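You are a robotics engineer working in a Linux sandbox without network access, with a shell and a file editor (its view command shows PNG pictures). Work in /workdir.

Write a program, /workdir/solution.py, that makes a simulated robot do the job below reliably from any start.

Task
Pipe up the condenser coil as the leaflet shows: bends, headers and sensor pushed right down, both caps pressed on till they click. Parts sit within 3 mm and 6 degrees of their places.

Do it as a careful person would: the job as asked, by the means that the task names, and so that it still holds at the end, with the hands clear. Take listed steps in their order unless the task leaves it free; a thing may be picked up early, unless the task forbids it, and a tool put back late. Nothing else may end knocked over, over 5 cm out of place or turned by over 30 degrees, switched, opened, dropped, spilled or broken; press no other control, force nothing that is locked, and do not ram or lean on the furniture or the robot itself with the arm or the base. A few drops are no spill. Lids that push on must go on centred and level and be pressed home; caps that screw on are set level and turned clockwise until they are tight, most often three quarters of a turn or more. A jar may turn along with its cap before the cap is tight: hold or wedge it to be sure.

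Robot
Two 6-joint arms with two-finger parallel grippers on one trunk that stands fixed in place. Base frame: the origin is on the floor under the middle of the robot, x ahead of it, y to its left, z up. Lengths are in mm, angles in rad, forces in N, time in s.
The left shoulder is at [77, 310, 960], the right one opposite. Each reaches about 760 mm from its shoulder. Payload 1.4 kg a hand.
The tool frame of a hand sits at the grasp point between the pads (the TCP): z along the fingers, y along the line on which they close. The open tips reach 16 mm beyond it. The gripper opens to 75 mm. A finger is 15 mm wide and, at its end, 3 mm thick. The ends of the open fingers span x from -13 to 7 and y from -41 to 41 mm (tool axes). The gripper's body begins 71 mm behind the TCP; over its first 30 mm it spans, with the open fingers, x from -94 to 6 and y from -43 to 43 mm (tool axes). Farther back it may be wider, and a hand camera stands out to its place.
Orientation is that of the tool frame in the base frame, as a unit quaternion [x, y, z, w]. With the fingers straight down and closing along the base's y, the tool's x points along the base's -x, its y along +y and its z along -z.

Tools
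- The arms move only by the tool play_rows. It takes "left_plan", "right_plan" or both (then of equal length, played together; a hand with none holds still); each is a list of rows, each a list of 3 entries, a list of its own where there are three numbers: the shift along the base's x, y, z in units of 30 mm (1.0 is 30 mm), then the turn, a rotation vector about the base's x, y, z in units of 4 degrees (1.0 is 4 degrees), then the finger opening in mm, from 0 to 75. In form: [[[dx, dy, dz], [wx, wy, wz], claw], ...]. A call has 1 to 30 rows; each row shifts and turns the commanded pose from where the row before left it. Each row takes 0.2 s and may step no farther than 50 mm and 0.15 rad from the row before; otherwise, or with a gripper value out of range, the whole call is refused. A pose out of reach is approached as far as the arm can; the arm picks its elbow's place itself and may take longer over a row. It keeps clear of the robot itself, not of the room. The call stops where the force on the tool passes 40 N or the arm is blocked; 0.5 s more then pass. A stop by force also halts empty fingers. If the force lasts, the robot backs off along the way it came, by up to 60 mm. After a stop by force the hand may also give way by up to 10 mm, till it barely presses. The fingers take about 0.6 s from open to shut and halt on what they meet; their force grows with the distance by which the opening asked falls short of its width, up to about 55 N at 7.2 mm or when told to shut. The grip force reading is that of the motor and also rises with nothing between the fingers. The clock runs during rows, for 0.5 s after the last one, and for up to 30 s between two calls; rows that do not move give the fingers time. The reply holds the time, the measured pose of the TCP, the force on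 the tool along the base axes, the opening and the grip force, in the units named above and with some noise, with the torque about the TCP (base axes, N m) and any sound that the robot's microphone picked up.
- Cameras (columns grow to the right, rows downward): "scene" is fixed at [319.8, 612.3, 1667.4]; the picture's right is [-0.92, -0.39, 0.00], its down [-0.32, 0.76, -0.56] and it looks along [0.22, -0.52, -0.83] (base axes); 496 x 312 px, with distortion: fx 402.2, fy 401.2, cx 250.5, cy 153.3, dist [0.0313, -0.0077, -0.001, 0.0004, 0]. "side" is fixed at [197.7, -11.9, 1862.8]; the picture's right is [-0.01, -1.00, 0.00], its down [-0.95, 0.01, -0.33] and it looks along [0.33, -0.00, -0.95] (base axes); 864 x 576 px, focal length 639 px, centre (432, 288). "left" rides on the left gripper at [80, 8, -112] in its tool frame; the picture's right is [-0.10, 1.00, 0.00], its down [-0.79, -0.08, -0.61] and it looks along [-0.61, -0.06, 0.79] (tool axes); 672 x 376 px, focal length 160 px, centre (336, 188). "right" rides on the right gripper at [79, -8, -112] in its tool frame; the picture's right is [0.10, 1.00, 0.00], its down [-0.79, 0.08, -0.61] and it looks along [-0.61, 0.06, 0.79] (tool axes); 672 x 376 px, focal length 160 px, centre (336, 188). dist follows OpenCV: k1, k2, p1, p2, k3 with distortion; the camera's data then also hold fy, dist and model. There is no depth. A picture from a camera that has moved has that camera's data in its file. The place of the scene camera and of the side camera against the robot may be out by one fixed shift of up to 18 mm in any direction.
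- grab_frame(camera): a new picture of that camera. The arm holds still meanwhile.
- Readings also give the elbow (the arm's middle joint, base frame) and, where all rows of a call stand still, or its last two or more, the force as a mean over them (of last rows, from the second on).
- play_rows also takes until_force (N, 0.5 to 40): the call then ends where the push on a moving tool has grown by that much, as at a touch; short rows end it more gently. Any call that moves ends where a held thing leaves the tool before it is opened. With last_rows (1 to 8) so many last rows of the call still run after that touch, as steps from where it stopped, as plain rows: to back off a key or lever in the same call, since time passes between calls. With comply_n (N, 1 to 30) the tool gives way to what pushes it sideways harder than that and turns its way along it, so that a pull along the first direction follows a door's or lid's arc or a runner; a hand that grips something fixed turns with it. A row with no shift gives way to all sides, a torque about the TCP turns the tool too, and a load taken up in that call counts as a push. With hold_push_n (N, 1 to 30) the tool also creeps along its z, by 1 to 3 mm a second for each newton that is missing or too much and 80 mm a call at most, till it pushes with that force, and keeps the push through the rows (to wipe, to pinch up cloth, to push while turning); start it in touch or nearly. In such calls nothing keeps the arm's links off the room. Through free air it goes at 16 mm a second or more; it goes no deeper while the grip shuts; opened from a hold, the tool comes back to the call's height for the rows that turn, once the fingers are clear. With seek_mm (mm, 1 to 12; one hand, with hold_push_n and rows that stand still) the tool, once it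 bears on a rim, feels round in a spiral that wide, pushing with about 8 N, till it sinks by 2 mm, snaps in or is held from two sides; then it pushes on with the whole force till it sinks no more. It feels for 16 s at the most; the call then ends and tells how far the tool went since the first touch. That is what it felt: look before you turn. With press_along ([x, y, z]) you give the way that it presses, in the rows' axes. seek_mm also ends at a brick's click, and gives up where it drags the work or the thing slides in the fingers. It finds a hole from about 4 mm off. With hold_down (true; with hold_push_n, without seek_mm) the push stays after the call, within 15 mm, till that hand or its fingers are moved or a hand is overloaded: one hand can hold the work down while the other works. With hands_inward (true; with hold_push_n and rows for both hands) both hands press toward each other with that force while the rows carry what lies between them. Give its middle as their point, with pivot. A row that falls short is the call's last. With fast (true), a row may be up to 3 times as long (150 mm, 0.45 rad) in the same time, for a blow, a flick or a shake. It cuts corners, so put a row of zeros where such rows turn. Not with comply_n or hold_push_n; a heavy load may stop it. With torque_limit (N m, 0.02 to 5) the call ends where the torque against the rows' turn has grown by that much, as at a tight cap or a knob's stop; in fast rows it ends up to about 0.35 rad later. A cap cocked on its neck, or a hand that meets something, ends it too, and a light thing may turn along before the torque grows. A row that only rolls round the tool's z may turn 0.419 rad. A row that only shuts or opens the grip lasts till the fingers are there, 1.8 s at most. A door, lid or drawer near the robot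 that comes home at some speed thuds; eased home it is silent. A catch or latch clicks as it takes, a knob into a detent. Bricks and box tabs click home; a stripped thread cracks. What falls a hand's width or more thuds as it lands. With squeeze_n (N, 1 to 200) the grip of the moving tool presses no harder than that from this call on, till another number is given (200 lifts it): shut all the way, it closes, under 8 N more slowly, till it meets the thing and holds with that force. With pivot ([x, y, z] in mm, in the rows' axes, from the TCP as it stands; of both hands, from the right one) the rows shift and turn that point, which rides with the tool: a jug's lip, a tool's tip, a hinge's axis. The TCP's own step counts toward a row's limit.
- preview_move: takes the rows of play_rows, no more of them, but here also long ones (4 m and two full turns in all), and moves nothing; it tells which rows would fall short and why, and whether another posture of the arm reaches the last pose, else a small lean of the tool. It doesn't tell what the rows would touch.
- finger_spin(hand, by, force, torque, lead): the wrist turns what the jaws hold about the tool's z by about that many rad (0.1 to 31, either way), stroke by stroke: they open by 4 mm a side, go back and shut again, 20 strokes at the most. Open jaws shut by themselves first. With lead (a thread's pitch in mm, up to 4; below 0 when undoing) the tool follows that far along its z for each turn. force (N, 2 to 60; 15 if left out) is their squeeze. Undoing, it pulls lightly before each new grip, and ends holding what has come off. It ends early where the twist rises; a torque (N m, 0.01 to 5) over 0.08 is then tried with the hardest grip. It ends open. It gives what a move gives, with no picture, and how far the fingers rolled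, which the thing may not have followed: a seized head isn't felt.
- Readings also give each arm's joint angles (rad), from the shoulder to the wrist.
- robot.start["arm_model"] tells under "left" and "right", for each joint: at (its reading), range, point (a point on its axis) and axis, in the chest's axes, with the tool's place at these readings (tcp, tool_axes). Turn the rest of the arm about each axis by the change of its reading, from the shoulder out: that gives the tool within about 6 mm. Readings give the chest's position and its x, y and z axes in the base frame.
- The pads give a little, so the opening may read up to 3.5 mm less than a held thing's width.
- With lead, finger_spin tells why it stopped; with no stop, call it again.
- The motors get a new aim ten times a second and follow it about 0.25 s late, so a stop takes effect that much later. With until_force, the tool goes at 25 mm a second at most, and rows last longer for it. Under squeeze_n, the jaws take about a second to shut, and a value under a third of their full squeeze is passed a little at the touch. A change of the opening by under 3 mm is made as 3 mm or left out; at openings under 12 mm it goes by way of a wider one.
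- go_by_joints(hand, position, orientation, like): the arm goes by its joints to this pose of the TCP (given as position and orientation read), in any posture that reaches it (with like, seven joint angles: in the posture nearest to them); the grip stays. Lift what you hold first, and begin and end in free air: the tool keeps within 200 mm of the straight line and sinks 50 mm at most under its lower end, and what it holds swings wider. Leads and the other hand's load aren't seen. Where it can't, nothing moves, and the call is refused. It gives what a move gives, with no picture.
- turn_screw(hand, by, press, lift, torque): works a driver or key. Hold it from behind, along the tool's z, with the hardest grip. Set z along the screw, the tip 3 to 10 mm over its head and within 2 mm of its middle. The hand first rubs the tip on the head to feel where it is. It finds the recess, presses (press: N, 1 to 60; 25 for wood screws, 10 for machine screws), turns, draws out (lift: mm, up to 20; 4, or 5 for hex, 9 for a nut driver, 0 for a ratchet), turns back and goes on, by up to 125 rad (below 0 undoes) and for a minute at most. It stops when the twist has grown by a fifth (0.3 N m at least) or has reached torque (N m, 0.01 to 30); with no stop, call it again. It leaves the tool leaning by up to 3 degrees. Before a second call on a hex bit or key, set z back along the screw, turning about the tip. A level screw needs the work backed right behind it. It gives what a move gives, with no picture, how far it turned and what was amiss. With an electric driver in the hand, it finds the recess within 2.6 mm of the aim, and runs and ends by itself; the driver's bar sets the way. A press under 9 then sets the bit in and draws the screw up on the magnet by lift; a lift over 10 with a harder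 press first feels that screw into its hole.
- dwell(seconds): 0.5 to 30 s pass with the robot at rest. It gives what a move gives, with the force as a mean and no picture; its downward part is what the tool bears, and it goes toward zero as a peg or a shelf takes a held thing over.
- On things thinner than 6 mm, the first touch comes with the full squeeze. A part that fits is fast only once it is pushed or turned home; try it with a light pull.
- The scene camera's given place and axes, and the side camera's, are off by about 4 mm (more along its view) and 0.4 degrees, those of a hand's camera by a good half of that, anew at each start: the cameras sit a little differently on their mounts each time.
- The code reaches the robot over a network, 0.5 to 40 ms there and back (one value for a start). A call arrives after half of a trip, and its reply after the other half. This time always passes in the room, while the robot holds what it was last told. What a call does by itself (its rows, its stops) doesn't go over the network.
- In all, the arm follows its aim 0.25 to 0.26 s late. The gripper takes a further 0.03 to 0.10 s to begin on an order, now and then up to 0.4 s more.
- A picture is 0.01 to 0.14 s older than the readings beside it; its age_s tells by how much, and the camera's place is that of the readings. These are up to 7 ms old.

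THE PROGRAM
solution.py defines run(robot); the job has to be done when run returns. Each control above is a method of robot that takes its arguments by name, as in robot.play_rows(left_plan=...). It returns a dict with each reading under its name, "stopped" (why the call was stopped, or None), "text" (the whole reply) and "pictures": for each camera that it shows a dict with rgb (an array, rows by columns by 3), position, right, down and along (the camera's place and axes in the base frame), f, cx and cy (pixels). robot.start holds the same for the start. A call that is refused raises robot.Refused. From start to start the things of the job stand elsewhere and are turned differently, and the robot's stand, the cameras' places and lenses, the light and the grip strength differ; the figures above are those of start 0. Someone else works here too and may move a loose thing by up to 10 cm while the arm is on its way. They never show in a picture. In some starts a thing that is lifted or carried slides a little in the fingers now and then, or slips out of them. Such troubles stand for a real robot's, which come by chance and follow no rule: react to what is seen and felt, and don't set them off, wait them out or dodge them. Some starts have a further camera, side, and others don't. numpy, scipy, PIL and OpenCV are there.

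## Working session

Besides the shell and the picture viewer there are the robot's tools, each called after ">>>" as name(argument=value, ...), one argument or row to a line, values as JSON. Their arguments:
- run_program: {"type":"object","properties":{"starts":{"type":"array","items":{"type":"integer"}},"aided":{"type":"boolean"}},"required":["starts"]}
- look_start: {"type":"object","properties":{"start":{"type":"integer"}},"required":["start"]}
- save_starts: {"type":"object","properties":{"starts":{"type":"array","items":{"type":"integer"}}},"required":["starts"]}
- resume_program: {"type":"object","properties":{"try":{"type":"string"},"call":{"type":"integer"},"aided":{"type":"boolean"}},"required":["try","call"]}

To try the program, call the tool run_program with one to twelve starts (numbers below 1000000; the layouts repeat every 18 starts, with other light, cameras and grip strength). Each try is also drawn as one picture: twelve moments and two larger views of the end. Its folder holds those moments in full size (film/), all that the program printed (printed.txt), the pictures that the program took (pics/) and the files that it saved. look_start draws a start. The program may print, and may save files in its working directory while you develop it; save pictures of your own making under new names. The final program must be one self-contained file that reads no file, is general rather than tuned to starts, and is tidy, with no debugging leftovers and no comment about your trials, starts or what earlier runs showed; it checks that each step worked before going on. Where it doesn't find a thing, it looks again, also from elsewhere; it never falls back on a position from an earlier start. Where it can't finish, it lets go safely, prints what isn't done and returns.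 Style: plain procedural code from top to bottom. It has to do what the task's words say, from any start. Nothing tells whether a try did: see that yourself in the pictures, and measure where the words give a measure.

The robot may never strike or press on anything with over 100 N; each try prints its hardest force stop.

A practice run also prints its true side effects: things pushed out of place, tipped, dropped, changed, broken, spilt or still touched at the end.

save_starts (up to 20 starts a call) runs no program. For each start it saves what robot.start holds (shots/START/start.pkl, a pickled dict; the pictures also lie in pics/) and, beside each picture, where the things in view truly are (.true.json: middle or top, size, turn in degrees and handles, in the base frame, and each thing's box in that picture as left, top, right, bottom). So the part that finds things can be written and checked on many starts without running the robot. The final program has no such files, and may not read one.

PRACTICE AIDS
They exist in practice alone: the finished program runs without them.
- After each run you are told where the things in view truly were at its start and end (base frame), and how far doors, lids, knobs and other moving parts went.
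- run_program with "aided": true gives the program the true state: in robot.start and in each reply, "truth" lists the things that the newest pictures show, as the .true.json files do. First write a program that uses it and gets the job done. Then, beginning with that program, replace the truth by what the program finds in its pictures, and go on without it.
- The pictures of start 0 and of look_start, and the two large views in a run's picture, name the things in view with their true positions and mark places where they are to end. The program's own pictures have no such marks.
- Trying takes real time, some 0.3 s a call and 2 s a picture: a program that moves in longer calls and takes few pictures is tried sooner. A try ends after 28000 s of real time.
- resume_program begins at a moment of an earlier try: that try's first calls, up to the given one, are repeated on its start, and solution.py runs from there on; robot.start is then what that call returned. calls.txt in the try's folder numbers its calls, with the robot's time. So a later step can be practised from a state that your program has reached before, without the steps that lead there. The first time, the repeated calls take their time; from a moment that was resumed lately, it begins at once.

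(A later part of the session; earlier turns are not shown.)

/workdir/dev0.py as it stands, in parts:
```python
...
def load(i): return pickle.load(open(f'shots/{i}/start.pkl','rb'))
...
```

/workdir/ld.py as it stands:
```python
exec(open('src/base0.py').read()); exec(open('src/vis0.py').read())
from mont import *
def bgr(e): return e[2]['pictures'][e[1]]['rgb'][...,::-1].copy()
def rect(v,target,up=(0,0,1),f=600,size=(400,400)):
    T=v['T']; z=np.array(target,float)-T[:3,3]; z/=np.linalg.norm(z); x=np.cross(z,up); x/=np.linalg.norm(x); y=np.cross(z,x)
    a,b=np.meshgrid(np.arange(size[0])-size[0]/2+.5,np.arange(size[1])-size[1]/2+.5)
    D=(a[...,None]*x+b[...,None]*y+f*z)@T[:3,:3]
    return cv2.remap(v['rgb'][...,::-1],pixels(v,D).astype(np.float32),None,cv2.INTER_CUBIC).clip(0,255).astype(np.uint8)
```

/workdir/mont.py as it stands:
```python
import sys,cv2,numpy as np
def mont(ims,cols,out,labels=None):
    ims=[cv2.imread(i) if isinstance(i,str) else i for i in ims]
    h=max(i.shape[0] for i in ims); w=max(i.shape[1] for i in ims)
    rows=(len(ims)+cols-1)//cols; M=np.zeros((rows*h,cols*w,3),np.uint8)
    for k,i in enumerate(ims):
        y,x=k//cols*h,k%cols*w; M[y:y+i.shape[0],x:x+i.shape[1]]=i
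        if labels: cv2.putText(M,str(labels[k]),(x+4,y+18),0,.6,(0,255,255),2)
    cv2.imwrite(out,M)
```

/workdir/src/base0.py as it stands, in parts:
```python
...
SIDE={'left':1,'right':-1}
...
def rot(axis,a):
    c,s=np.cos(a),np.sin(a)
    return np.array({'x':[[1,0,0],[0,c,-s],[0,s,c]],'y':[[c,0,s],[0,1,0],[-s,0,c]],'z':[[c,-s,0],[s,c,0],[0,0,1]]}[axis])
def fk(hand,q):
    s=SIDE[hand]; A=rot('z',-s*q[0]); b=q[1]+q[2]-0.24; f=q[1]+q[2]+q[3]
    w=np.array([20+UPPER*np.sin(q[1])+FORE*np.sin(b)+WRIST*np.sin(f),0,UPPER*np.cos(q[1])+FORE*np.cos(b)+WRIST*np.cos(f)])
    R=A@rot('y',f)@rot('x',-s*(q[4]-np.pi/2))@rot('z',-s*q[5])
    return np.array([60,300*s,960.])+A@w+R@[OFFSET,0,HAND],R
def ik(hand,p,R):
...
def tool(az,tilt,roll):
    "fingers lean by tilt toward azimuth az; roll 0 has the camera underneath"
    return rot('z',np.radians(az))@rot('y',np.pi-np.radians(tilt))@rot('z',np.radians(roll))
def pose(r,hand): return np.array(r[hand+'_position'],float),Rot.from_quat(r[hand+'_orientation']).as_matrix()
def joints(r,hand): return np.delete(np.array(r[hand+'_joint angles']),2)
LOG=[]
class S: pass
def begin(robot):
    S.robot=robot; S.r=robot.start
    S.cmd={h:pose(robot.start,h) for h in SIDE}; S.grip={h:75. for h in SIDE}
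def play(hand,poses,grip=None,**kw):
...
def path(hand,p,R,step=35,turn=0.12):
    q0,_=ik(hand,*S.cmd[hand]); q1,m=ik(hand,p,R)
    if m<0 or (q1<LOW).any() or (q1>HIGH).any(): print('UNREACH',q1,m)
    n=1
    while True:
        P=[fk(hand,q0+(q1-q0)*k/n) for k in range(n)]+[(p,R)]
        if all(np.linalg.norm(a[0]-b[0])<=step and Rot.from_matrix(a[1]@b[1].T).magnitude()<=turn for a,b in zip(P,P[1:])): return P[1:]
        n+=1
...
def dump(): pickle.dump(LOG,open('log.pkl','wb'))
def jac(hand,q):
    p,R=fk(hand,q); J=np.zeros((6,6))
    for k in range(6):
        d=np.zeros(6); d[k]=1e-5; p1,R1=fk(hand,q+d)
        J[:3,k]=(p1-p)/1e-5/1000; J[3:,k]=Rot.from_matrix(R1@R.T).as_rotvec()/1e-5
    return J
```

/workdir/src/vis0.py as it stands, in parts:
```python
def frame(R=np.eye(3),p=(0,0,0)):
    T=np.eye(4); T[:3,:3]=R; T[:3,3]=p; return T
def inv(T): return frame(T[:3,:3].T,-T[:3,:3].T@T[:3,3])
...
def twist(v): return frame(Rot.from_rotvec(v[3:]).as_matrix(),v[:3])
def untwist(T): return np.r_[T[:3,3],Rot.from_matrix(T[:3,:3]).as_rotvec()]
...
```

```bash
cd /workdir && cat > t7.py <<'EOF'
import sys
exec(open('ld.py').read()); exec(open('src/mods0.py').read())
from scipy.optimize import least_squares
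def FK(h,q): p,R=fk(h,q); return frame(R,p)
def feats(h,q):
    p,R=fk(h,q); J=jac(h,q); r=R@[-.044,0,-.12]
    F=np.array([0,0,-9.81]); return J.T@np.r_[F,np.cross(r,F)]
for i,h in ((17,'right'),(1,'left'),(0,'left')):
    C,O=pickle.load(open(f'v/cal{i}.pkl','rb')); O=[o for o in O if o['h']==h]
    def res(x,raw=False):
            Ct=C@twist(np.r_[x[:3],np.radians(x[3:6])]); out=[]; y=x[6:]
            for o in O:
                dq=np.radians(y[:6]+x[18:24]*np.sign(o['qc']-o['q']))
                Tt=o['Tt']@inv(FK(o['h'],o['q']))@FK(o['h'],o['q']+dq)
                Tc=Tt@inv(o['Tt'])@o['Tc']@twist(np.r_[y[6:9],np.radians(y[9:12])])
                Tobs=Ct@inv(o['T'])@o['Tc']
                A=inv(o['Tc'])@o['Tt']
                e=untwist(inv(Tc@A)@Tobs@A); out.append(np.r_[e[:3],np.degrees(e[3:])])
            out=np.array(out)
            if raw: return out
            return np.r_[(out/[.5,.5,.5,.2,.2,.2]).ravel(),x/np.r_[20,20,20,2,2,2,[3]*6+[2]*3+[.3]*3,[1]*6]]
    s=least_squares(res,np.zeros(24),max_nfev=15,loss='soft_l1'); r=res(s.x,1); print(i,h,s.x)
    for o,e in zip(O,r): print(o['tag'].ljust(4),e,np.degrees(o['q']).round(),np.degrees(o['qc']-o['q']).round(1),o['n'],round(o['score'],2))
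EOF
time python3 t7.py
```

```text
17 right [-10.41  14.34  -9.34   0.31   1.18  -1.41  -1.01   1.03   0.6    1.88   0.27   3.91   1.29  -0.1    0.34   0.01   0.12   0.04  -0.17  -0.05   0.    -0.01  -0.07  -0.03]
c0   [-0.23  0.32 -0.4   0.03  0.08 -0.06] [42. 25. 95.  8. 92.  4.] [ 0.2  0.5  0.8 -0.6  0.1  0.3] 1073 0.84
c1   [ 0.28 -0.15  0.49 -0.16 -0.03 -0.12] [ 55.  35.  77.  23. 115. -74.] [ 0.3  1.1 -1.   0.7  0.7 -0.2] 985 0.9
c2   [ 0.16 -0.2  -0.3  -0.01  0.1   0.04] [ 24.  37.  65.  36. 102.  32.] [-0.3  0.8 -0.4  0.1 -0.4  0.2] 1799 0.91
c3   [ 0.64 -0.83  0.41  0.12 -0.21 -0.15] [ 31.  50.  42.  68.  81. -23.] [ 0.2  1.6 -1.9  1.2 -0.4 -0.2] 684 0.79
b4   [ 0.57 -0.14  0.5   0.37 -0.16 -0.07] [ 33.  51.  43.  70.  82. -22.] [ 0.1 -0.3 -1.2  0.8  0.1  0.2] 695 0.82
b4   [ 0.17 -0.45  0.07  0.22 -0.06 -0.1 ] [ 30.  52.  40.  68.  79. -25.] [-0.3  1.7 -1.4  0.4 -0.4 -0.2] 737 0.81
c4   [34.83 15.83  3.48 -0.4  -0.28 -0.13] [ 46.  38.  63.  57. 102. 103.] [ 0.3 -0.9  0.1 -0.4  0.3  0.6] 564 0.77
c5   [-0.46  0.45  0.06 -0.15 -0.15 -0.02] [21. 28. 91. 25. 94. 10.] [-0.5 -1.2  0.3 -0.2 -0.9 -0.7] 789 0.82
c6   [-0.15  0.14 -0.33 -0.07  0.04 -0.04] [34. 40. 62. 36. 98. 21.] [ 0.2  0.6 -0.6  0.7  0.3  0.6] 1280 0.89
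c7   [-0.06  2.16  0.15 -0.11  0.17 -0.03] [13. 43. 59. 31. 80. -6.] [ 0.   0.6 -0.3 -0.3 -0.4 -0.1] 1418 0.83
b8   [0.33 0.02 0.15 0.04 0.14 0.1 ] [14. 43. 60. 32. 81. -5.] [ 0.3 -0.9  0.4  0.5  0.1  0.3] 1378 0.84
b8   [ 0.07  0.25 -0.13  0.01  0.17  0.15] [12. 44. 58. 30. 78. -8.] [-0.1  1.  -0.6 -0.1 -0.3 -0.3] 1387 0.83
c8   [ 0.05 -0.35 -0.19 -0.24  0.1  -0.01] [ 35.  27.  83.  26. 105.  29.] [ 0.1 -1.3  0.5 -0.4  0.3  0.3] 1098 0.88
c9   [ 0.16 -0.04  0.01  0.07 -0.03 -0.09] [ 25.  25. 102.   1.  63. -12.] [-0.4 -1.   0.2 -0.2 -0.9 -0.4] 820 0.8
c10  [-0.17  0.31  0.18 -0.07  0.13 -0.19] [ 47.  42.  67.  26. 103. -90.] [ 0.1  1.  -1.   0.7  0.4 -0.5] 1362 0.84
c11  [-0.32 -0.08 -0.41 -0.08  0.11 -0.03] [ 44.  37.  80.  22. 119.  14.] [-0.1 -1.1  0.3 -0.3  0.6  0.4] 795 0.85
b12  [-0.35 -0.3  -0.17 -0.11  0.14 -0.04] [ 45.  36.  81.  23. 120.  16.] [ 0.6 -0.9  0.2  0.4  0.6  0.6] 787 0.86
b12  [-0.57 -0.12 -0.54 -0.2   0.13 -0.  ] [ 43.  37.  79.  20. 119.  14.] [-0.3  0.8 -0.6 -0.4 -0.5 -0.5] 957 0.87
c12  [-0.43 -0.16  0.06 -0.27 -0.16  0.02] [31. 41. 51. 78. 90. 75.] [-0.2  0.8 -0.8  0.7 -0.5  0.3] 1006 0.86
c13  [ 0.39  0.7  -0.34  0.01  0.16 -0.04] [32. 40. 80. 10. 88. 18.] [ 0.  -0.9  0.2 -0.8 -0.7 -0.4] 1158 0.86
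c14  [-0.09  0.42 -0.75 -0.11 -0.14  0.12] [27. 25. 80. 52. 98. 12.] [-0.2 -0.8 -0.6  0.5  0.3 -0.2] 642 0.88
c15  [ 0.17  0.18 -0.07  0.02 -0.18  0.08] [14. 35. 86. 12. 60. 61.] [-0.2  1.   0.7 -0.9 -0.5  0.8] 1346 0.89
b16  [-0.52 -0.25 -0.14 -0.01 -0.25  0.08] [15. 35. 87. 13. 61. 62.] [ 0.4 -0.5  0.8 -0.3  0.4  0.8] 1276 0.9
b16  [ 0.32  0.3   0.   -0.01 -0.19  0.07] [13. 36. 86. 10. 58. 60.] [-0.4  1.1 -1.  -0.4 -0.5 -0.1] 1356 0.88
c16  [ 0.11 -0.24 -0.16  0.09  0.21  0.1 ] [36. 32. 84. 12. 74.  7.] [ 0.  -1.1 -0.5  0.3  0.1 -0.4] 1505 0.9
c17  [-0.25 -0.31 -0.71  0.01  0.16  0.14] [ 32.  36.  84.   7.  56. -44.] [-0.3  0.9 -0.  -0.3 -0.6 -0.5] 903 0.9
c18  [-0.35 -0.14  0.18  0.22  0.14 -0.01] [  27.   19.  103.   30.   83. -112.] [-0.2 -0.6  0.2  0.4  0.4 -0.3] 1144 0.81
c19  [-0.15  0.33  0.73  0.23 -0.2   0.02] [ 47.  16. 105.  26. 114. -75.] [ 0.3 -0.7 -0.1 -0.   0.5  0.5] 904 0.83
b20  [ 0.18 -0.22  0.2   0.07 -0.16  0.02] [ 48.  14. 107.  26. 115. -73.] [ 0.4 -0.5 -0.4  1.   0.6  0.6] 882 0.84
b20  [-0.04 -0.08  0.46  0.04 -0.24  0.04] [ 46.  16. 104.  24. 113. -76.] [-0.3  0.9 -1.2  0.2 -0.6 -0.1] 911 0.85
c20  [-0.05 -1.77  0.39  0.34  0.08  0.06] [ 35.  61.  30.  32. 103.  75.] [-0.1  0.8  0.2 -0.  -0.   0.4] 2171 0.89
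c21  [-0.03  0.19 -0.14  0.11  0.17  0.02] [ 32.  34.  87.  15.  61. -38.] [-0.3 -1.   0.6 -0.7 -0.5 -0.2] 1014 0.87
1 left [ 20.68  -1.39 -12.07  -0.13   0.87  -0.38   0.64   0.88   0.47  -1.99   1.31  -0.08  -0.39   1.79  -1.73  -0.2   -0.26  -0.13  -0.13  -0.     0.    -0.01  -0.02  -0.03]
c0   [-0.57  2.23  1.02 -0.02  0.13 -0.04] [ 41.  45.  66.  17. 125.  13.] [-0.1  0.5 -0.1 -0.6  0.4  0.3] 1483 0.89
c1   [-0.17 -0.05  0.02  0.15  0.11  0.04] [ 40.  52.  48.  49. 112.  25.] [-0.3  1.  -1.3  1.2 -0.3  0.6] 1154 0.92
c2   [ 0.54  0.12  0.29 -0.09  0.24 -0.04] [ 19.  53.  33.  63.  69. -28.] [-0.1  0.  -2.1  1.2 -0.5 -0.2] 1393 0.91
c3   [-0.35  0.16 -0.33  0.06 -0.06 -0.08] [32. 20. 85. 52. 92.  5.] [ 0.2 -0.9 -0.4  0.9  0.4  0.6] 529 0.86
b4   [ 0.56 -1.14 -0.28 -0.15 -0.34 -0.18] [33. 18. 86. 54. 94.  7.] [ 0.1 -1.   0.4  0.8  0.3  0.2] 483 0.85
b4   [ 0.32  0.12 -0.31  0.03 -0.32  0.02] [30. 20. 84. 52. 92.  5.] [-0.1  0.7 -1.1  0.  -0.3 -0.1] 601 0.87
c4   [ 0.07  0.22  0.6   0.3  -0.12  0.15] [ 42.  19. 116. -13. 109. 102.] [ 0.4 -0.4  0.2 -0.1  0.6  0.7] 679 0.86
c5   [-0.34 -0.13 -0.06  0.01  0.29 -0.01] [ 24.  55.  37.  48.  65. -49.] [-0.2  0.9 -0.6  0.4 -0.4 -0.5] 1222 0.93
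c6   [ 0.78  0.02  0.45 -0.09 -0.08  0.  ] [ 5. 31. 87. 16. 69. 54.] [-0.2 -0.9  0.2 -0.2  0.4  0.5] 1008 0.94
c7   [-0.35  0.33  0.02  0.07 -0.02 -0.08] [ 23.   9. 116.   1.  85.  -9.] [ 0.3 -0.8  0.6 -0.8  0.5 -0.5] 784 0.88
b8   [-0.14  0.44  0.26  0.09 -0.13 -0.  ] [ 25.   7. 118.   2.  87.  -8.] [ 0.1 -0.7  0.4  0.1  0.2  0.2] 718 0.87
b8   [-0.31 -0.06 -0.37 -0.01  0.02 -0.08] [ 22.   9. 116.  -1.  85. -11.] [-0.5  0.6 -0.9 -0.6 -0.8 -0.7] 830 0.88
c8   [ 0.01  3.04 -0.74 -0.4   0.04 -0.21] [25. 39. 78.  3. 67. -2.] [-0.2  1.  -0.8  0.5 -0.7  0. ] 1227 0.89
c9   [-0.16 -0.26  0.48 -0.09 -0.11 -0.04] [43. 49. 37. 77. 93. 18.] [ 0.5  1.5 -2.3  1.8  0.6  0.8] 831 0.91
c10  [-0.12  0.12 -0.41 -0.05 -0.16 -0.  ] [ 35.  15. 119.  -6. 102. -74.] [-0.3 -0.9  0.7 -0.7  0.1 -0.5] 922 0.91
c11  [-0.05 -0.22  0.01 -0.09  0.03  0.06] [ 43.  14. 110.  10. 114. -73.] [ 0.  -0.9 -0.9  0.9  0.3  0.2] 871 0.88
b12  [ 0.11 -0.07  0.2  -0.18  0.03 -0.01] [ 44.  13. 110.  12. 116. -72.] [ 0.2 -0.9  0.5  0.5  0.5  0.1] 877 0.9
b12  [-0.12 -0.32 -0.1  -0.2  -0.11  0.03] [ 42.  14. 109.  10. 114. -74.] [-0.5  0.4 -0.8 -0.3 -0.7 -0.3] 877 0.89
c12  [-0.14 -0.69  0.12  0.1  -0.12 -0.1 ] [ 22.   9. 121.   5.  70.  89.] [-0.1 -1.1  0.6 -0.3 -0.1  0.8] 669 0.85
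c13  [ 0.26  0.28 -0.31 -0.14 -0.07  0.03] [ 32.   5. 111.  17.  75. -10.] [ 0.4 -0.9 -0.5  0.7  0.5 -0.4] 989 0.88
c14  [ 0.22 -0.03 -0.65  0.03 -0.05  0.01] [ 14.  19. 100.  12.  79.  14.] [-0.1  0.7 -1.3  0.2  0.2  0.4] 995 0.87
c15  [-0.03  0.07  0.21  0.15  0.1  -0.01] [ 32.  39.  65.  37. 105. -60.] [ 0.2  0.5 -0.3  0.3  0.5 -0.3] 1159 0.9
b16  [-0.19 -0.04  0.3   0.14 -0.08  0.03] [ 33.  39.  67.  38. 107. -59.] [ 0.3 -0.9  0.   0.8  0.4  0.4] 1079 0.9
b16  [-0.34 -0.18 -0.3   0.04 -0.03  0.02] [ 31.  40.  64.  36. 105. -62.] [-0.2  0.9 -0.6 -0.4 -0.6 -0.3] 1171 0.89
c16  [ 0.36  0.3  -0.37  0.02 -0.03  0.05] [ 49.  32.  82.  33.  93. -19.] [ 0.2 -0.7 -0.1 -0.  -0.3  0.5] 1018 0.89
c17  [ 0.66 -2.47  0.25  0.1   0.17  0.13] [17. 42. 57. 32. 79. 12.] [ 0.3  0.3  1.  -0.6 -0.   0.7] 1393 0.89
c18  [-0.02 -0.71  0.08 -0.03 -0.02  0.02] [42. 30. 80. 34. 92.  0.] [ 0.3 -1.7  1.2  0.7  0.8 -0.2] 1234 0.9
c19  [ 0.17 -0.16 -0.03  0.11  0.13  0.07] [ 39.  45.  59.  37. 113.  48.] [-0.2  1.  -1.1  0.8  0.6  0.6] 1231 0.89
b20  [-0.3   0.23  0.43  0.03  0.19  0.04] [ 40.  45.  59.  39. 114.  49.] [ 0.4 -0.3  0.2  0.2  0.5  0.5] 1190 0.91
b20  [-0.   -0.23 -0.36  0.11  0.14  0.07] [ 37.  46.  58.  37. 112.  47.] [-0.2  1.5 -1.7  0.1 -0.4 -0.1] 1340 0.9
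c20  [ 0.08  0.01 -0.09  0.06  0.14  0.07] [ 36.  49.  57.  29. 109.  37.] [-0.3  0.8 -0.4 -0.7 -0.5 -0.6] 1755 0.92
c21  [ 0.16  0.28  0.05 -0.13  0.03 -0.03] [25. 28. 89. 16. 71. -6.] [-0.2 -1.3  0.9 -0.6 -0.3 -0.2] 1384 0.89
0 left [ -0.09  -5.8  -10.29  -0.07   0.84   0.17  -0.46   0.86   0.41   0.81  -0.85   0.9    1.16   1.87   1.04   0.07   0.24   0.08  -0.17  -0.02   0.    -0.01  -0.06  -0.03]
c0   [-0.35  0.03  0.09  0.17  0.11  0.14] [ 33.  52.  53.  22. 124.  12.] [ 0.2  1.5 -1.4  0.   0.9  0.6] 1861 0.91
c1   [ 0.49 -0.38 -0.34 -0.07 -0.31 -0.15] [22. 27. 74. 56. 93.  6.] [-0.7 -0.9  0.4  0.5 -0.4 -0.6] 501 0.85
c2   [ 0.14 -0.71  0.04 -0.17  0.25  0.01] [ 34.  23. 111. -12. 109. 102.] [ 0.4 -0.9  0.3 -0.2  0.6  0.6] 698 0.83
c3   [ 0.43  0.05 -0.04 -0.   -0.14 -0.05] [ 15.  17. 107.   2.  86.  -9.] [-0.2 -0.9 -0.7  0.4 -0.2 -0.4] 730 0.88
b4   [-0.31  0.25 -0.1   0.03 -0.   -0.04] [ 16.  16. 107.   3.  87.  -9.] [ 0.5 -0.5  0.4  0.7  0.5  0.5] 751 0.87
b4   [-0.26  0.08 -0.05  0.08 -0.05 -0.05] [ 14.  17. 106.   1.  85. -11.] [-0.5  1.  -0.7 -0.6 -0.6 -0.5] 864 0.89
c4   [ 0.22 -0.14  0.15 -0.1   0.09 -0.04] [17. 47. 65.  8. 67. -2.] [ 0.4  1.  -1.3  1.1 -0.5  0.5] 1585 0.91
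c5   [-0.05 -0.13 -0.14 -0.13 -0.18  0.01] [ 25.  22. 109.  -3. 101. -74.] [ 0.4 -1.   1.  -0.9  0.4 -0.5] 911 0.9
c6   [-0.23 -0.1   0.24 -0.15 -0.26  0.03] [ 32.  20. 102.  12. 113. -74.] [ 0.5 -0.5 -0.8  0.1  1.   0.3] 796 0.89
c7   [-0.11  0.13  0.36  0.22 -0.03 -0.02] [ 13.  14. 115.   5.  70.  89.] [-0.1 -1.   0.2  0.3 -0.2  0.5] 609 0.84
b8   [-0.79 -0.07  0.13  0.22  0.    0.06] [ 14.  12. 116.   6.  71.  91.] [ 0.6 -1.2  0.4  0.7  0.5  0.6] 613 0.84
b8   [ 1.5   0.26 -0.06  0.24 -0.35 -0.03] [ 12.  14. 114.   4.  69.  89.] [-0.2  0.6 -0.7 -0.2 -0.6 -0.2] 599 0.84
c8   [ 0.   -0.07 -0.96 -0.09  0.02 -0.03] [ 22.  10. 106.  18.  75. -10.] [ 0.3 -0.9 -0.5  0.4  0.4 -0.5] 842 0.9
c9   [ 0.26  0.12 -0.17 -0.   -0.   -0.03] [ 7. 29. 86. 17. 79. 14.] [-0.1  1.1 -1.3  0.1  0.6  0.3] 1218 0.89
c10  [-0.4  -0.08  0.29  0.16  0.01  0.08] [ 24.  52.  42.  47. 105. -60.] [ 0.3  0.6  0.1 -0.2  0.9 -0.5] 1043 0.85
c11  [-0.    0.2   0.39 -0.02  0.01  0.08] [ 39.  35.  77.  36.  93. -19.] [ 0.3 -1.4  1.2 -1.  -0.3  0.5] 1262 0.88
b12  [ 0.29 -0.06 -0.02 -0.04  0.03  0.08] [ 41.  33.  79.  36.  94. -18.] [ 0.3 -1.   0.4  0.3  0.5  0.6] 1226 0.88
b12  [-0.37  1.04 -2.02 -0.06 -0.04 -0.05] [ 38.  34.  78.  33.  91. -20.] [-0.1  1.3 -1.5 -0.1 -0.1 -0.3] 1172 0.88
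c12  [ 0.04 -0.22  0.41 -0.09  0.07 -0.03] [33. 33. 75. 37. 92. -0.] [-0.1 -1.  -0.5  0.1  0.5  0.5] 967 0.88
c13  [-0.   -0.2   0.12  0.05  0.2   0.08] [ 31.  54.  43.  44. 112.  47.] [-0.3  1.4 -1.9  1.2  0.7  0.7] 1350 0.89
c14  [ 0.27 -0.    0.44  0.01  0.3   0.06] [ 28.  59.  37.  37. 109.  36.] [-0.2  1.1 -0.9 -0.3 -0.2 -0.4] 1908 0.88
c15  [-0.01 -0.09 -0.1  -0.11  0.09 -0.14] [17. 35. 79. 19. 71. -6.] [-0.  -1.1  0.5 -0.4 -0.   0. ] 1302 0.91
b16  [ 0.04  0.55  0.01 -0.19  0.08 -0.03] [18. 34. 80. 20. 72. -5.] [ 0.7 -1.2  0.8  0.2  0.6  0.8] 1227 0.89
b16  [-0.22 -0.11 -0.06 -0.08  0.12 -0.13] [16. 35. 78. 18. 69. -7.] [-0.1  0.6  0.1 -0.8 -0.2  0.1] 1452 0.91
c16  [-0.18 -0.13 -0.26  0.24  0.07  0.06] [ 21.  27.  89.  42.  91. 113.] [ 0.3 -1.  -0.   0.8  0.3  0.6] 1083 0.9
c17  [-0.17  0.01 -0.3  -0.08 -0.1  -0.03] [14. 25. 93. 26. 81. -5.] [-0.2 -0.9  0.8 -0.7 -0.3 -0.1] 582 0.85
c18  [ 0.17  0.01  0.03 -0.04  0.06  0.11] [ 32.  23. 101.   6.  88.  -4.] [ 0.2 -1.1  0.5 -0.4  0.5 -0.2] 1017 0.87
c19  [-1.16 -2.45  0.74  0.24 -0.04  0.22] [ 12.  41.  58.  39.  79. -32.] [ 0.1  0.5 -0.   0.  -0.1 -0.1] 1215 0.89
b20  [ 0.68  0.24 -0.25 -0.08 -0.03  0.03] [ 13.  41.  58.  41.  80. -31.] [ 0.6 -1.   1.5 -0.6  0.3  0.7] 1183 0.91
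b20  [ 0.11  0.15 -0.41  0.05  0.04 -0.02] [ 11.  42.  57.  38.  77. -34.] [-0.   0.9 -0.4 -0.7 -0.1 -0.1] 1244 0.91
c20  [ 0.13  0.37  0.    0.26 -0.15 -0.  ] [23. 49. 44. 68. 99. 22.] [ 0.3  1.3 -1.4  0.9  0.5  0.9] 793 0.86
c21  [ 0.    0.04  0.32 -0.23  0.01 -0.17] [-4. 41. 70. 24. 63. 69.] [-0.4 -1.3  0.7 -0.2 -0.6  0.3] 799 0.9
real	0m5.342s
user	0m5.484s
sys	0m0.044s
```

```bash
cd /workdir && cat > t8.py <<'EOF'
import sys
exec(open('ld.py').read()); exec(open('src/mods0.py').read())
def FK(h,q): p,R=fk(h,q); return frame(R,p)
def cols(o):
    h,q=o['h'],o['q']; T=o['Tt']; R=T[:3,:3]; p=T[:3,3]; J=jac(h,q); J=np.r_[R.T@J[:3]*1000,R.T@J[3:]]*np.pi/180; s=SIDE[h]
    def world(c): return np.array([np.r_[R.T@a,0,0,0] for a in np.eye(3)]+[np.r_[R.T@np.cross(a,p-c),R.T@a]*np.pi/180 for a in np.eye(3)]).T
    m=inv(T)@o['Tc']; mount=np.array([np.r_[a,0,0,0] for a in np.eye(3)]+[np.r_[np.cross(a,-m[:3,3]),a]*np.pi/180 for a in np.eye(3)]).T
    Jr=jac(h,q); r=R@[-.044,0,-.12]; F=np.array([0,0,-9.81]); g=Jr.T@np.r_[F,np.cross(r,F)]
    A=rot('z',-s*q[0]); b=q[1]+q[2]-.24; f=q[1]+q[2]+q[3]
    links=np.array([np.r_[R.T@A@[np.sin(a),0,np.cos(a)],0,0,0] for a in (q[1],b,f,np.pi/2)]).T
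    e=np.degrees(o['qc']-q)
    return dict(off=(J,2),base=(world(np.array([60,300*s,960])),np.r_[20,20,20,2,2,2]),shift=(world(p)[:,:3],20),mount=(mount,np.r_[2,2,2,.3,.3,.3]),flex=(J*g,1),links=(links,10),play=(J*np.clip(e/.1,-1,1),.2),gain=(J*(q-[.5,.6,1.3,.4,1.6,0]),2),quad=(J*(q-[.5,.6,1.3,.4,1.6,0])**2,2))
for i in (0,1,5,12,16,17):
  C,OO=pickle.load(open(f'v/cal{i}.pkl','rb'))
  for h in SIDE:
    O=[o for o in OO if o['h']==h]; K=[cols(o) for o in O]
    y=np.array([untwist(inv(o['Tt'])@C@inv(o['T'])@o['Tt']) for o in O]); sc=np.r_[.4,.4,.4,[np.radians(.15)]*3]
    line=[]
    for names in ('off shift mount play','off shift mount play flex','off base mount play','off base mount play flex','off shift mount play gain','off shift mount play links'):
        names=names.split(); A=np.array([np.hstack([k[n][0] for n in names]) for k in K])/sc[:,None]; pr=np.hstack([np.ones(K[0][n][0].shape[1])*K[0][n][1] for n in names]); w=np.ones((len(O),1))
        for it in range(10):
            B=(A*w[...,None]).reshape(-1,len(pr)); x=np.linalg.solve(B.T@B+np.diag(pr**-2.),B.T@(y/sc*w).ravel()); r=y/sc-A@x; w=1/np.sqrt(1+(r**2).mean(1,keepdims=True)/2)
        line.append(np.median(np.sqrt((r**2).mean(1))))
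        if names==['off','shift','mount','play','flex']: xs=x
    print(i,h,np.array(line),'off',xs[:6],'shift',xs[6:9],'mount',xs[9:15],'play',xs[15:21],'flex',xs[21:])
EOF
time python3 t8.py
```

```text
0 left [0.98 0.76 0.79 0.58 0.78 0.92] off [-0.23 -1.38  1.52  0.83 -0.62  0.75] shift [ 0.38  6.84 -0.54] mount [-2.31  0.87  0.13 -0.28  0.07 -0.05] play [-0.16 -0.06 -0.02 -0.02 -0.01 -0.03] flex [-0.    0.2  -0.31  0.49  0.62  0.02]
0 right [1.11 0.98 0.88 0.61 0.93 1.07] off [ 0.21 -0.61  0.08  1.02  0.66  2.12] shift [-0.38  3.89 -0.93] mount [ 3.39  2.24 -1.3   0.25  0.13 -0.07] play [-0.13 -0.06 -0.03 -0.01  0.03 -0.04] flex [-0.    0.13  0.    0.57  0.96  0.02]
1 left [1.04 0.91 0.67 0.6  0.92 0.95] off [ 0.27 -0.75  1.52 -2.06  1.66 -0.45] shift [-24.22  -3.82   3.06] mount [-0.44 -0.69 -2.38  0.26 -0.15  0.04] play [-0.12 -0.05 -0.04 -0.   -0.02 -0.02] flex [ 0.    0.14 -0.31  0.35  0.1   0.02]
1 right [1.21 1.19 0.8  0.73 1.21 1.17] off [ 0.86 -0.64  0.44  1.27  2.68  1.44] shift [-10.87  -0.35  -3.05] mount [-3.26  1.39 -1.19 -0.08 -0.3  -0.02] play [-0.14 -0.02  0.03  0.02 -0.02 -0.04] flex [-0.    0.12 -0.16  0.3   0.11  0.05]
5 left [1.44 1.35 0.87 0.65 1.35 1.39] off [-0.99 -0.46  1.44 -0.01 -0.69 -0.48] shift [-11.26   8.98   1.43] mount [-1.67 -2.98  1.5   0.03  0.06  0.15] play [-0.12 -0.04 -0.03  0.    0.04 -0.01] flex [ 0.    0.07 -0.37  0.55  0.88 -0.  ]
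5 right [0.84 0.69 0.79 0.61 0.68 0.83] off [ 0.37 -0.47  0.14  1.32 -0.54  1.79] shift [-0.6   7.38 -3.12] mount [-0.91  1.74  0.77 -0.04  0.16 -0.04] play [-0.12 -0.05 -0.01 -0.    0.04 -0.03] flex [-0.    0.09 -0.07  0.63  1.25  0.02]
12 left [1.42 1.24 0.81 0.61 1.29 1.23] off [-0.06 -1.04  1.39  2.04 -0.63  1.16] shift [ 5.47 -2.98 -0.93] mount [ 1.53  0.42  0.97 -0.01  0.08 -0.04] play [-0.13 -0.09  0.02 -0.01  0.   -0.02] flex [-0.    0.19 -0.34  0.36  0.58  0.  ]
12 right [1.02 0.86 0.65 0.49 0.85 0.91] off [-0.27 -1.04  0.69 -1.35  0.07  1.12] shift [-8.41 -4.37 -1.19] mount [ 2.49  0.6  -0.75  0.06  0.02 -0.02] play [-0.14 -0.03  0.01 -0.02 -0.01 -0.03] flex [ 0.    0.17 -0.16  0.59  0.55  0.02]
16 left [1.32 1.21 0.66 0.64 1.07 1.16] off [ 0.03 -0.78  1.29 -1.78 -0.69 -2.71] shift [ -4.07 -11.37   1.22] mount [ 1.79 -0.52 -2.49 -0.23  0.08  0.09] play [-0.12 -0.05  0.02 -0.01 -0.01 -0.03] flex [ 0.    0.21 -0.46  0.52  0.33  0.08]
16 right [0.87 0.77 0.8  0.69 0.7  0.92] off [-0.76 -1.04  1.07 -0.07 -2.03 -0.32] shift [  1.84 -13.85  -2.22] mount [-1.69 -0.77 -1.98  0.26  0.18  0.02] play [-0.15 -0.06 -0.03 -0.02 -0.05 -0.04] flex [ 0.    0.18 -0.41  0.8   1.4  -0.01]
17 left [1.16 1.09 0.78 0.66 1.11 1.14] off [ 0.22 -0.68  1.6   0.71  1.89  0.76] shift [  5.83 -25.84  -2.36] mount [-1.71  2.01  0.61  0.2   0.21 -0.12] play [-0.17 -0.05 -0.02  0.01 -0.03 -0.06] flex [-0.    0.11 -0.56  0.7   0.36 -0.01]
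17 right [1.55 1.52 0.83 0.63 1.38 1.49] off [ 0.32 -0.56  1.17  1.8   0.87  3.3 ] shift [ 16.59 -25.21  -2.78] mount [-0.4   2.17  0.01 -0.08  0.07 -0.04] play [-0.17 -0.03  0.01 -0.02 -0.08 -0.04] flex [ 0.    0.08 -0.22  0.71  0.19  0.02]
real	0m0.849s
user	0m0.997s
sys	0m0.048s
```

```bash
cd /workdir && cat > src/e4.py <<'EOF'
def run(robot):
    begin(robot); h='left'
    print({k:v for k,v in robot.start.items() if k.startswith('left')})
    play(h,path(h,np.array([480,300,1000.]),tool(0,30,0)))
    out=[]
    for p,R in (([620,130,930.],tool(-20,45,80)),([500,200,850.],tool(-10,25,0))):
        p=np.array(p); play(h,path(h,p,R)); q0,_=ik(h,p,R); d=np.radians([.35,.75,1,.55,.5,.55])*np.array([1,-1,1,1,1,1])
        seq=list(np.arange(0,2.6,.25))+list(np.arange(2.25,-2.6,-.25))+[1,1.1,1.2,1.3,-.7,-.8,-.9,1,2,3,1,0,-1,-1.2]
        for a in seq:
            play(h,[fk(h,q0+a*d)]*2); q=ik(h,*pose(S.r,h))[0]; out.append((a,(q-q0)/d,(joints(S.r,h)-q0)/d,S.r['time']))
        S.r=robot.dwell(seconds=10); q=ik(h,*pose(S.r,h))[0]; out.append((a,(q-q0)/d,(joints(S.r,h)-q0)/d,S.r['time']))
    LOG.append(out); dump()
EOF
cat src/base0.py src/e4.py > solution.py
```

```text
(no output)
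```

>>> run_program(
  starts=[0,17],
)

```text
start 0: the program ran to its end; ended at 115 s after 95 calls; force stops 0; side effects: none; picture: runs/006_start0/film.png
truly, at the start (base frame, mm): copper coil bend middle [491.0, 237.0, 761.0], turned -173.0 degrees; copper coil bend middle [496.0, 159.0, 766.0], turned -7.0 degrees; copper coil bend middle [491.0, 118.0, 766.0], turned -7.0 degrees; copper coil bend middle [486.0, 76.0, 766.0], turned -7.0 degrees; copper coil bend middle [481.0, 34.0, 766.0], turned -7.0 degrees; copper coil bend middle [475.0, -7.0, 766.0], turned -7.0 degrees; copper coil bend middle [470.0, -49.0, 766.0], turned -7.0 degrees; copper coil bend middle [465.0, -91.0, 766.0], turned -7.0 degrees; copper coil bend middle [460.0, -132.0, 766.0], turned -7.0 degrees; copper coil bend middle [455.0, -174.0, 766.0], turned -7.0 degrees; inlet header middle [676.0, 309.0, 793.0], turned 4.0 degrees; outlet header middle [655.0, -204.0, 793.0], turned 0.0 degrees; yellow coil sensor middle [515.0, -306.0, 767.0], turned -168.0 degrees; red header cap middle [538.0, 388.0, 749.0], turned -148.0 degrees; blue header cap middle [776.0, -257.0, 749.0], turned -102.0 degrees
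truly, at the end (base frame, mm): copper coil bend middle [491.0, 237.0, 761.0], turned -173.0 degrees; copper coil bend middle [496.0, 159.0, 766.0], turned -7.0 degrees; copper coil bend middle [491.0, 118.0, 766.0], turned -7.0 degrees; copper coil bend middle [486.0, 76.0, 766.0], turned -7.0 degrees; copper coil bend middle [481.0, 34.0, 766.0], turned -7.0 degrees; copper coil bend middle [475.0, -7.0, 766.0], turned -7.0 degrees; copper coil bend middle [470.0, -49.0, 766.0], turned -7.0 degrees; copper coil bend middle [465.0, -91.0, 766.0], turned -7.0 degrees; copper coil bend middle [460.0, -132.0, 766.0], turned -7.0 degrees; copper coil bend middle [455.0, -174.0, 766.0], turned -7.0 degrees; inlet header middle [676.0, 309.0, 793.0], turned 4.0 degrees; outlet header middle [655.0, -204.0, 793.0], turned 0.0 degrees; yellow coil sensor middle [515.0, -306.0, 767.0], turned -168.0 degrees; red header cap middle [538.0, 388.0, 749.0], turned -148.0 degrees; blue header cap middle [776.0, -257.0, 749.0], turned -102.0 degrees; bend holder block middle [478.0, 14.0, 747.0], turned -97.0 degrees
{'left_position': [270.7, 450.8, 1008.0], 'left_orientation': [-0.002, 1.0, 0.008, -0.001], 'left_contact_force': [0.9, 0.3, -0.3], 'left_torque': [0.02, 0.03, -0.02], 'left_width': 75.0, 'left_finger_force': 0.1, 'left_joint angles': [-0.527, 0.089, 0.0, 1.621, 1.424, 1.585, -0.524], 'left_elbow': [98.0, 322.0, 1222.8]}

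start 17: the program ran to its end; ended at 113 s after 95 calls; force stops 0; side effects: none; picture: runs/006_start17/film.png
truly, at the start (base frame, mm): copper coil bend middle [454.0, 315.0, 766.0], turned 0.0 degrees; copper coil bend middle [454.0, 273.0, 766.0], turned 0.0 degrees; copper coil bend middle [454.0, 231.0, 766.0], turned 0.0 degrees; copper coil bend middle [454.0, 189.0, 766.0], turned 0.0 degrees; copper coil bend middle [454.0, 147.0, 766.0], turned 0.0 degrees; copper coil bend middle [454.0, 105.0, 766.0], turned 0.0 degrees; copper coil bend middle [454.0, 63.0, 766.0], turned 0.0 degrees; copper coil bend middle [454.0, 21.0, 766.0], turned 0.0 degrees; copper coil bend middle [455.0, -21.0, 766.0], turned 0.0 degrees; copper coil bend middle [488.0, -82.0, 761.0], turned -140.0 degrees; inlet header middle [659.0, 355.0, 793.0], turned -29.0 degrees; outlet header middle [635.0, -218.0, 793.0], turned 7.0 degrees; yellow coil sensor middle [482.0, -248.0, 767.0], turned 65.0 degrees; red header cap middle [637.0, 464.0, 749.0], turned -9.0 degrees; blue header cap middle [560.0, -435.0, 749.0], turned -165.0 degrees; sensor holder block middle [570.0, -295.0, 747.0], turned -90.0 degrees
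truly, at the end (base frame, mm): copper coil bend middle [454.0, 315.0, 766.0], turned 0.0 degrees; copper coil bend middle [454.0, 273.0, 766.0], turned 0.0 degrees; copper coil bend middle [454.0, 231.0, 766.0], turned 0.0 degrees; copper coil bend middle [454.0, 189.0, 766.0], turned 0.0 degrees; copper coil bend middle [454.0, 147.0, 766.0], turned 0.0 degrees; copper coil bend middle [454.0, 105.0, 766.0], turned 0.0 degrees; copper coil bend middle [454.0, 63.0, 766.0], turned 0.0 degrees; copper coil bend middle [454.0, 21.0, 766.0], turned 0.0 degrees; copper coil bend middle [455.0, -21.0, 766.0], turned 0.0 degrees; copper coil bend middle [488.0, -82.0, 761.0], turned -140.0 degrees; inlet header middle [659.0, 355.0, 793.0], turned -29.0 degrees; outlet header middle [635.0, -218.0, 793.0], turned 7.0 degrees; yellow coil sensor middle [482.0, -248.0, 767.0], turned 65.0 degrees; red header cap middle [637.0, 464.0, 749.0], turned -9.0 degrees; blue header cap middle [560.0, -435.0, 749.0], turned -165.0 degrees; bend holder block middle [454.0, 126.0, 747.0], turned -90.0 degrees
{'left_position': [247.7, 483.5, 1007.5], 'left_orientation': [-0.002, 1.0, 0.007, 0.001], 'left_contact_force': [0.1, -0.5, 0.3], 'left_torque': [0.02, 0.01, -0.05], 'left_width': 75.0, 'left_finger_force': 0.1, 'left_joint angles': [-0.663, 0.084, 0.0, 1.628, 1.419, 1.581, -0.66], 'left_elbow': [93.1, 325.9, 1223.0]}
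```

```bash
cd /workdir && cat > plot.py <<'EOF'
import numpy as np,cv2
def plot(series,size=(420,320),xr=None,yr=None,title='',dots=True):
    im=np.full((size[1],size[0],3),255,np.uint8); X=np.hstack([s[0] for s in series]); Y=np.hstack([s[1] for s in series])
    xr=xr or (X.min(),X.max()); yr=yr or (Y.min(),Y.max())
    f=lambda x,y:(int(20+(x-xr[0])/(xr[1]-xr[0]+1e-9)*(size[0]-30)),int(size[1]-15-(y-yr[0])/(yr[1]-yr[0]+1e-9)*(size[1]-30)))
    for k,(lo,hi) in enumerate((xr,yr)):
        st=10**np.floor(np.log10(hi-lo+1e-9)-.3)
        if (hi-lo)/st>12: st*=2
        for g in np.arange(np.ceil(lo/st),hi/st+.01)*st:
            a,b=(f(g,yr[0]),f(g,yr[1])) if k==0 else (f(xr[0],g),f(xr[1],g)); cv2.line(im,a,b,(220,220,220)); cv2.putText(im,'%g'%round(g,5),(a[0]-15*k,a[1]+10*(1-k)),0,.3,(0,0,0))
    C=[(255,0,0),(0,0,255),(0,160,0),(200,0,200),(0,160,200),(0,0,0)]
    for k,(x,y) in enumerate(series):
        P=[f(a,b) for a,b in zip(x,y)]; cv2.polylines(im,[np.array(P)],False,C[k%6])
        if dots:
            for p in P: cv2.circle(im,p,2,C[k%6],-1)
    cv2.putText(im,title,(30,12),0,.45,(0,0,0)); return im
EOF
python3 - <<'EOF'
import pickle,numpy as np
from plot import *; from mont import *
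S=[]
for i in (0,17):
    o=pickle.load(open(f'runs/006_start{i}/log.pkl','rb'))[0]; n=len(o)//2; S+=[o[:n],o[n:]]
mont([plot([([a[0] for a in s],[a[2][j] for a in s]) for s in S],(500,400),title='J%d'%(j+1),yr=(-3,3)) for j in range(6)],3,'v/a.png')
print([np.round(s[-1][2]-s[-2][2],2) for s in S])
EOF
```

```text
[array([ 0.  ,  0.  , -0.11,  0.  ,  0.11,  0.  ]), array([ 0.  , -0.15, -0.06,  0.  ,  0.  ,  0.  ]), array([-0.33, -0.15, -0.23,  0.  ,  0.  ,  0.  ]), array([-0.33,  0.  , -0.11, -0.21, -0.23, -0.1 ])]
```

View /workdir/v/a.png

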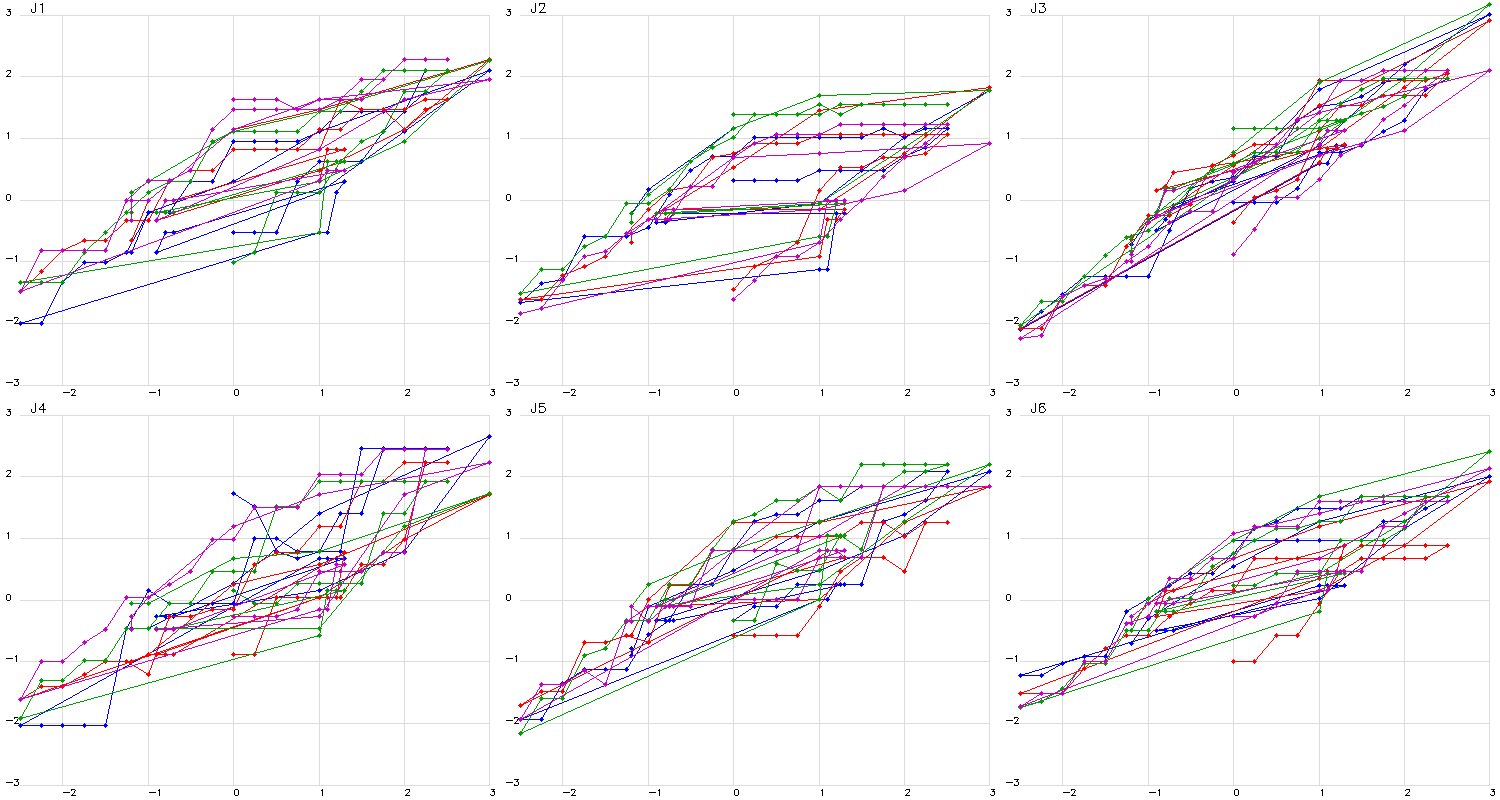

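```bash
cd /workdir && cat > src/e4.py <<'EOF'
def run(robot):
    begin(robot); h='left'; rng=np.random.default_rng(0)
    play(h,path(h,np.array([480,300,1000.]),tool(0,30,0)))
    out={}
    p,R=np.array([620,130,930.]),tool(-20,45,80)
    play(h,path(h,p,R)); q0,_=ik(h,p,R); d=np.radians([.35,.75,1,.55,.5,.55])*np.array([1,1,-1,1,-1,1])
    k=np.arange(24)
    seqs=dict(fast=[-4,-4,-4,0,0,0],mid=[-4,-4,-3,-2,-1,0,0],slow=[-4,-4]+list(np.linspace(-4,0,14))+[0],ease=[-5,-5,-3,-1.7,-.9,-.4,-.15,0,0],
      d2=list(np.linspace(3,.3,24)*(-1)**k)+[0,0],d4=list(np.linspace(2.2,.3,24)*(-1)**(k//2))+[0,0],d2s=list(np.linspace(2.5,.6,8)*(-1)**k[:8])+[0,0],d2c=list(1.2*(-1)**k[:10])+[0,0])
    for name,seq in seqs.items():
        out[name]=[]
        for n in range(10):
            q1=q0+rng.normal(0,.6,6)*d
            play(h,[fk(h,q1+a*d) for a in seq]); out[name].append(np.r_[np.degrees(joints(S.r,h)-q1),pose(S.r,h)[0]-fk(h,q1)[0]])
        print(name.ljust(5),np.mean(out[name],0),np.std(out[name],0))
EOF
cat src/base0.py src/e4.py > solution.py
```

```text
(no output)
```

>>> run_program(
  starts=[17],
)

```text
start 17: the program ran to its end; ended at 273 s after 82 calls; force stops 0; side effects: none; picture: runs/007_start17/film.png
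truly, at the start (base frame, mm): copper coil bend middle [454.0, 315.0, 766.0], turned 0.0 degrees; copper coil bend middle [454.0, 273.0, 766.0], turned 0.0 degrees; copper coil bend middle [454.0, 231.0, 766.0], turned 0.0 degrees; copper coil bend middle [454.0, 189.0, 766.0], turned 0.0 degrees; copper coil bend middle [454.0, 147.0, 766.0], turned 0.0 degrees; copper coil bend middle [454.0, 105.0, 766.0], turned 0.0 degrees; copper coil bend middle [454.0, 63.0, 766.0], turned 0.0 degrees; copper coil bend middle [454.0, 21.0, 766.0], turned 0.0 degrees; copper coil bend middle [455.0, -21.0, 766.0], turned 0.0 degrees; copper coil bend middle [488.0, -82.0, 761.0], turned -140.0 degrees; inlet header middle [659.0, 355.0, 793.0], turned -29.0 degrees; outlet header middle [635.0, -218.0, 793.0], turned 7.0 degrees; yellow coil sensor middle [482.0, -248.0, 767.0], turned 65.0 degrees; red header cap middle [637.0, 464.0, 749.0], turned -9.0 degrees; blue header cap middle [560.0, -435.0, 749.0], turned -165.0 degrees; sensor holder block middle [570.0, -295.0, 747.0], turned -90.0 degrees
truly, at the end (base frame, mm): copper coil bend middle [454.0, 315.0, 766.0], turned 0.0 degrees; copper coil bend middle [454.0, 273.0, 766.0], turned 0.0 degrees; copper coil bend middle [454.0, 231.0, 766.0], turned 0.0 degrees; copper coil bend middle [454.0, 189.0, 766.0], turned 0.0 degrees; copper coil bend middle [454.0, 147.0, 766.0], turned 0.0 degrees; copper coil bend middle [454.0, 105.0, 766.0], turned 0.0 degrees; copper coil bend middle [454.0, 63.0, 766.0], turned 0.0 degrees; copper coil bend middle [454.0, 21.0, 766.0], turned 0.0 degrees; copper coil bend middle [455.0, -21.0, 766.0], turned 0.0 degrees; copper coil bend middle [488.0, -82.0, 761.0],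 turned -140.0 degrees; inlet header middle [659.0, 355.0, 793.0], turned -29.0 degrees; outlet header middle [635.0, -218.0, 793.0], turned 7.0 degrees; yellow coil sensor middle [482.0, -248.0, 767.0], turned 65.0 degrees; red header cap middle [637.0, 464.0, 749.0], turned -9.0 degrees; blue header cap middle [560.0, -435.0, 749.0], turned -165.0 degrees; bend holder block middle [454.0, 126.0, 747.0], turned -90.0 degrees
fast  [-0.4  -1.09  0.63 -0.5   0.38 -0.42  1.12  5.38  7.99] [0.09 0.24 0.3  0.2  0.12 0.17 0.86 0.77 1.65]
mid   [-0.29 -0.74  0.6  -0.61  0.38 -0.43  0.97  4.18  5.05] [0.1  0.15 0.2  0.21 0.13 0.11 0.7  0.58 1.13]
slow  [-0.49 -1.    0.68 -0.25  0.19 -0.83  0.64  6.02  6.18] [0.1  0.23 0.16 0.29 0.18 0.17 0.48 1.1  1.39]
ease  [-0.67 -1.38  0.92 -0.14  0.07 -0.92  0.07  7.92  8.15] [0.06 0.13 0.29 0.23 0.18 0.14 0.38 0.74 0.74]
d2    [-0.35 -0.52  0.44  0.27 -0.17 -0.39 -0.88  4.06  1.56] [0.06 0.12 0.15 0.17 0.09 0.06 0.42 0.43 0.81]
d4    [-0.24 -0.73  0.94 -0.26  0.05 -0.34 -1.59  3.58  1.37] [0.06 0.16 0.27 0.3  0.11 0.09 0.5  0.48 1.09]
d2s   [-0.17 -0.83  1.39 -0.69  0.14 -0.34 -2.27  3.5   0.28] [0.09 0.24 0.27 0.21 0.11 0.1  0.73 0.65 2.46]
d2c   [-0.14 -0.85  1.38 -0.8   0.2  -0.45 -1.89  3.42  1.19] [0.05 0.26 0.23 0.18 0.08 0.11 0.45 0.61 2.41]
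```

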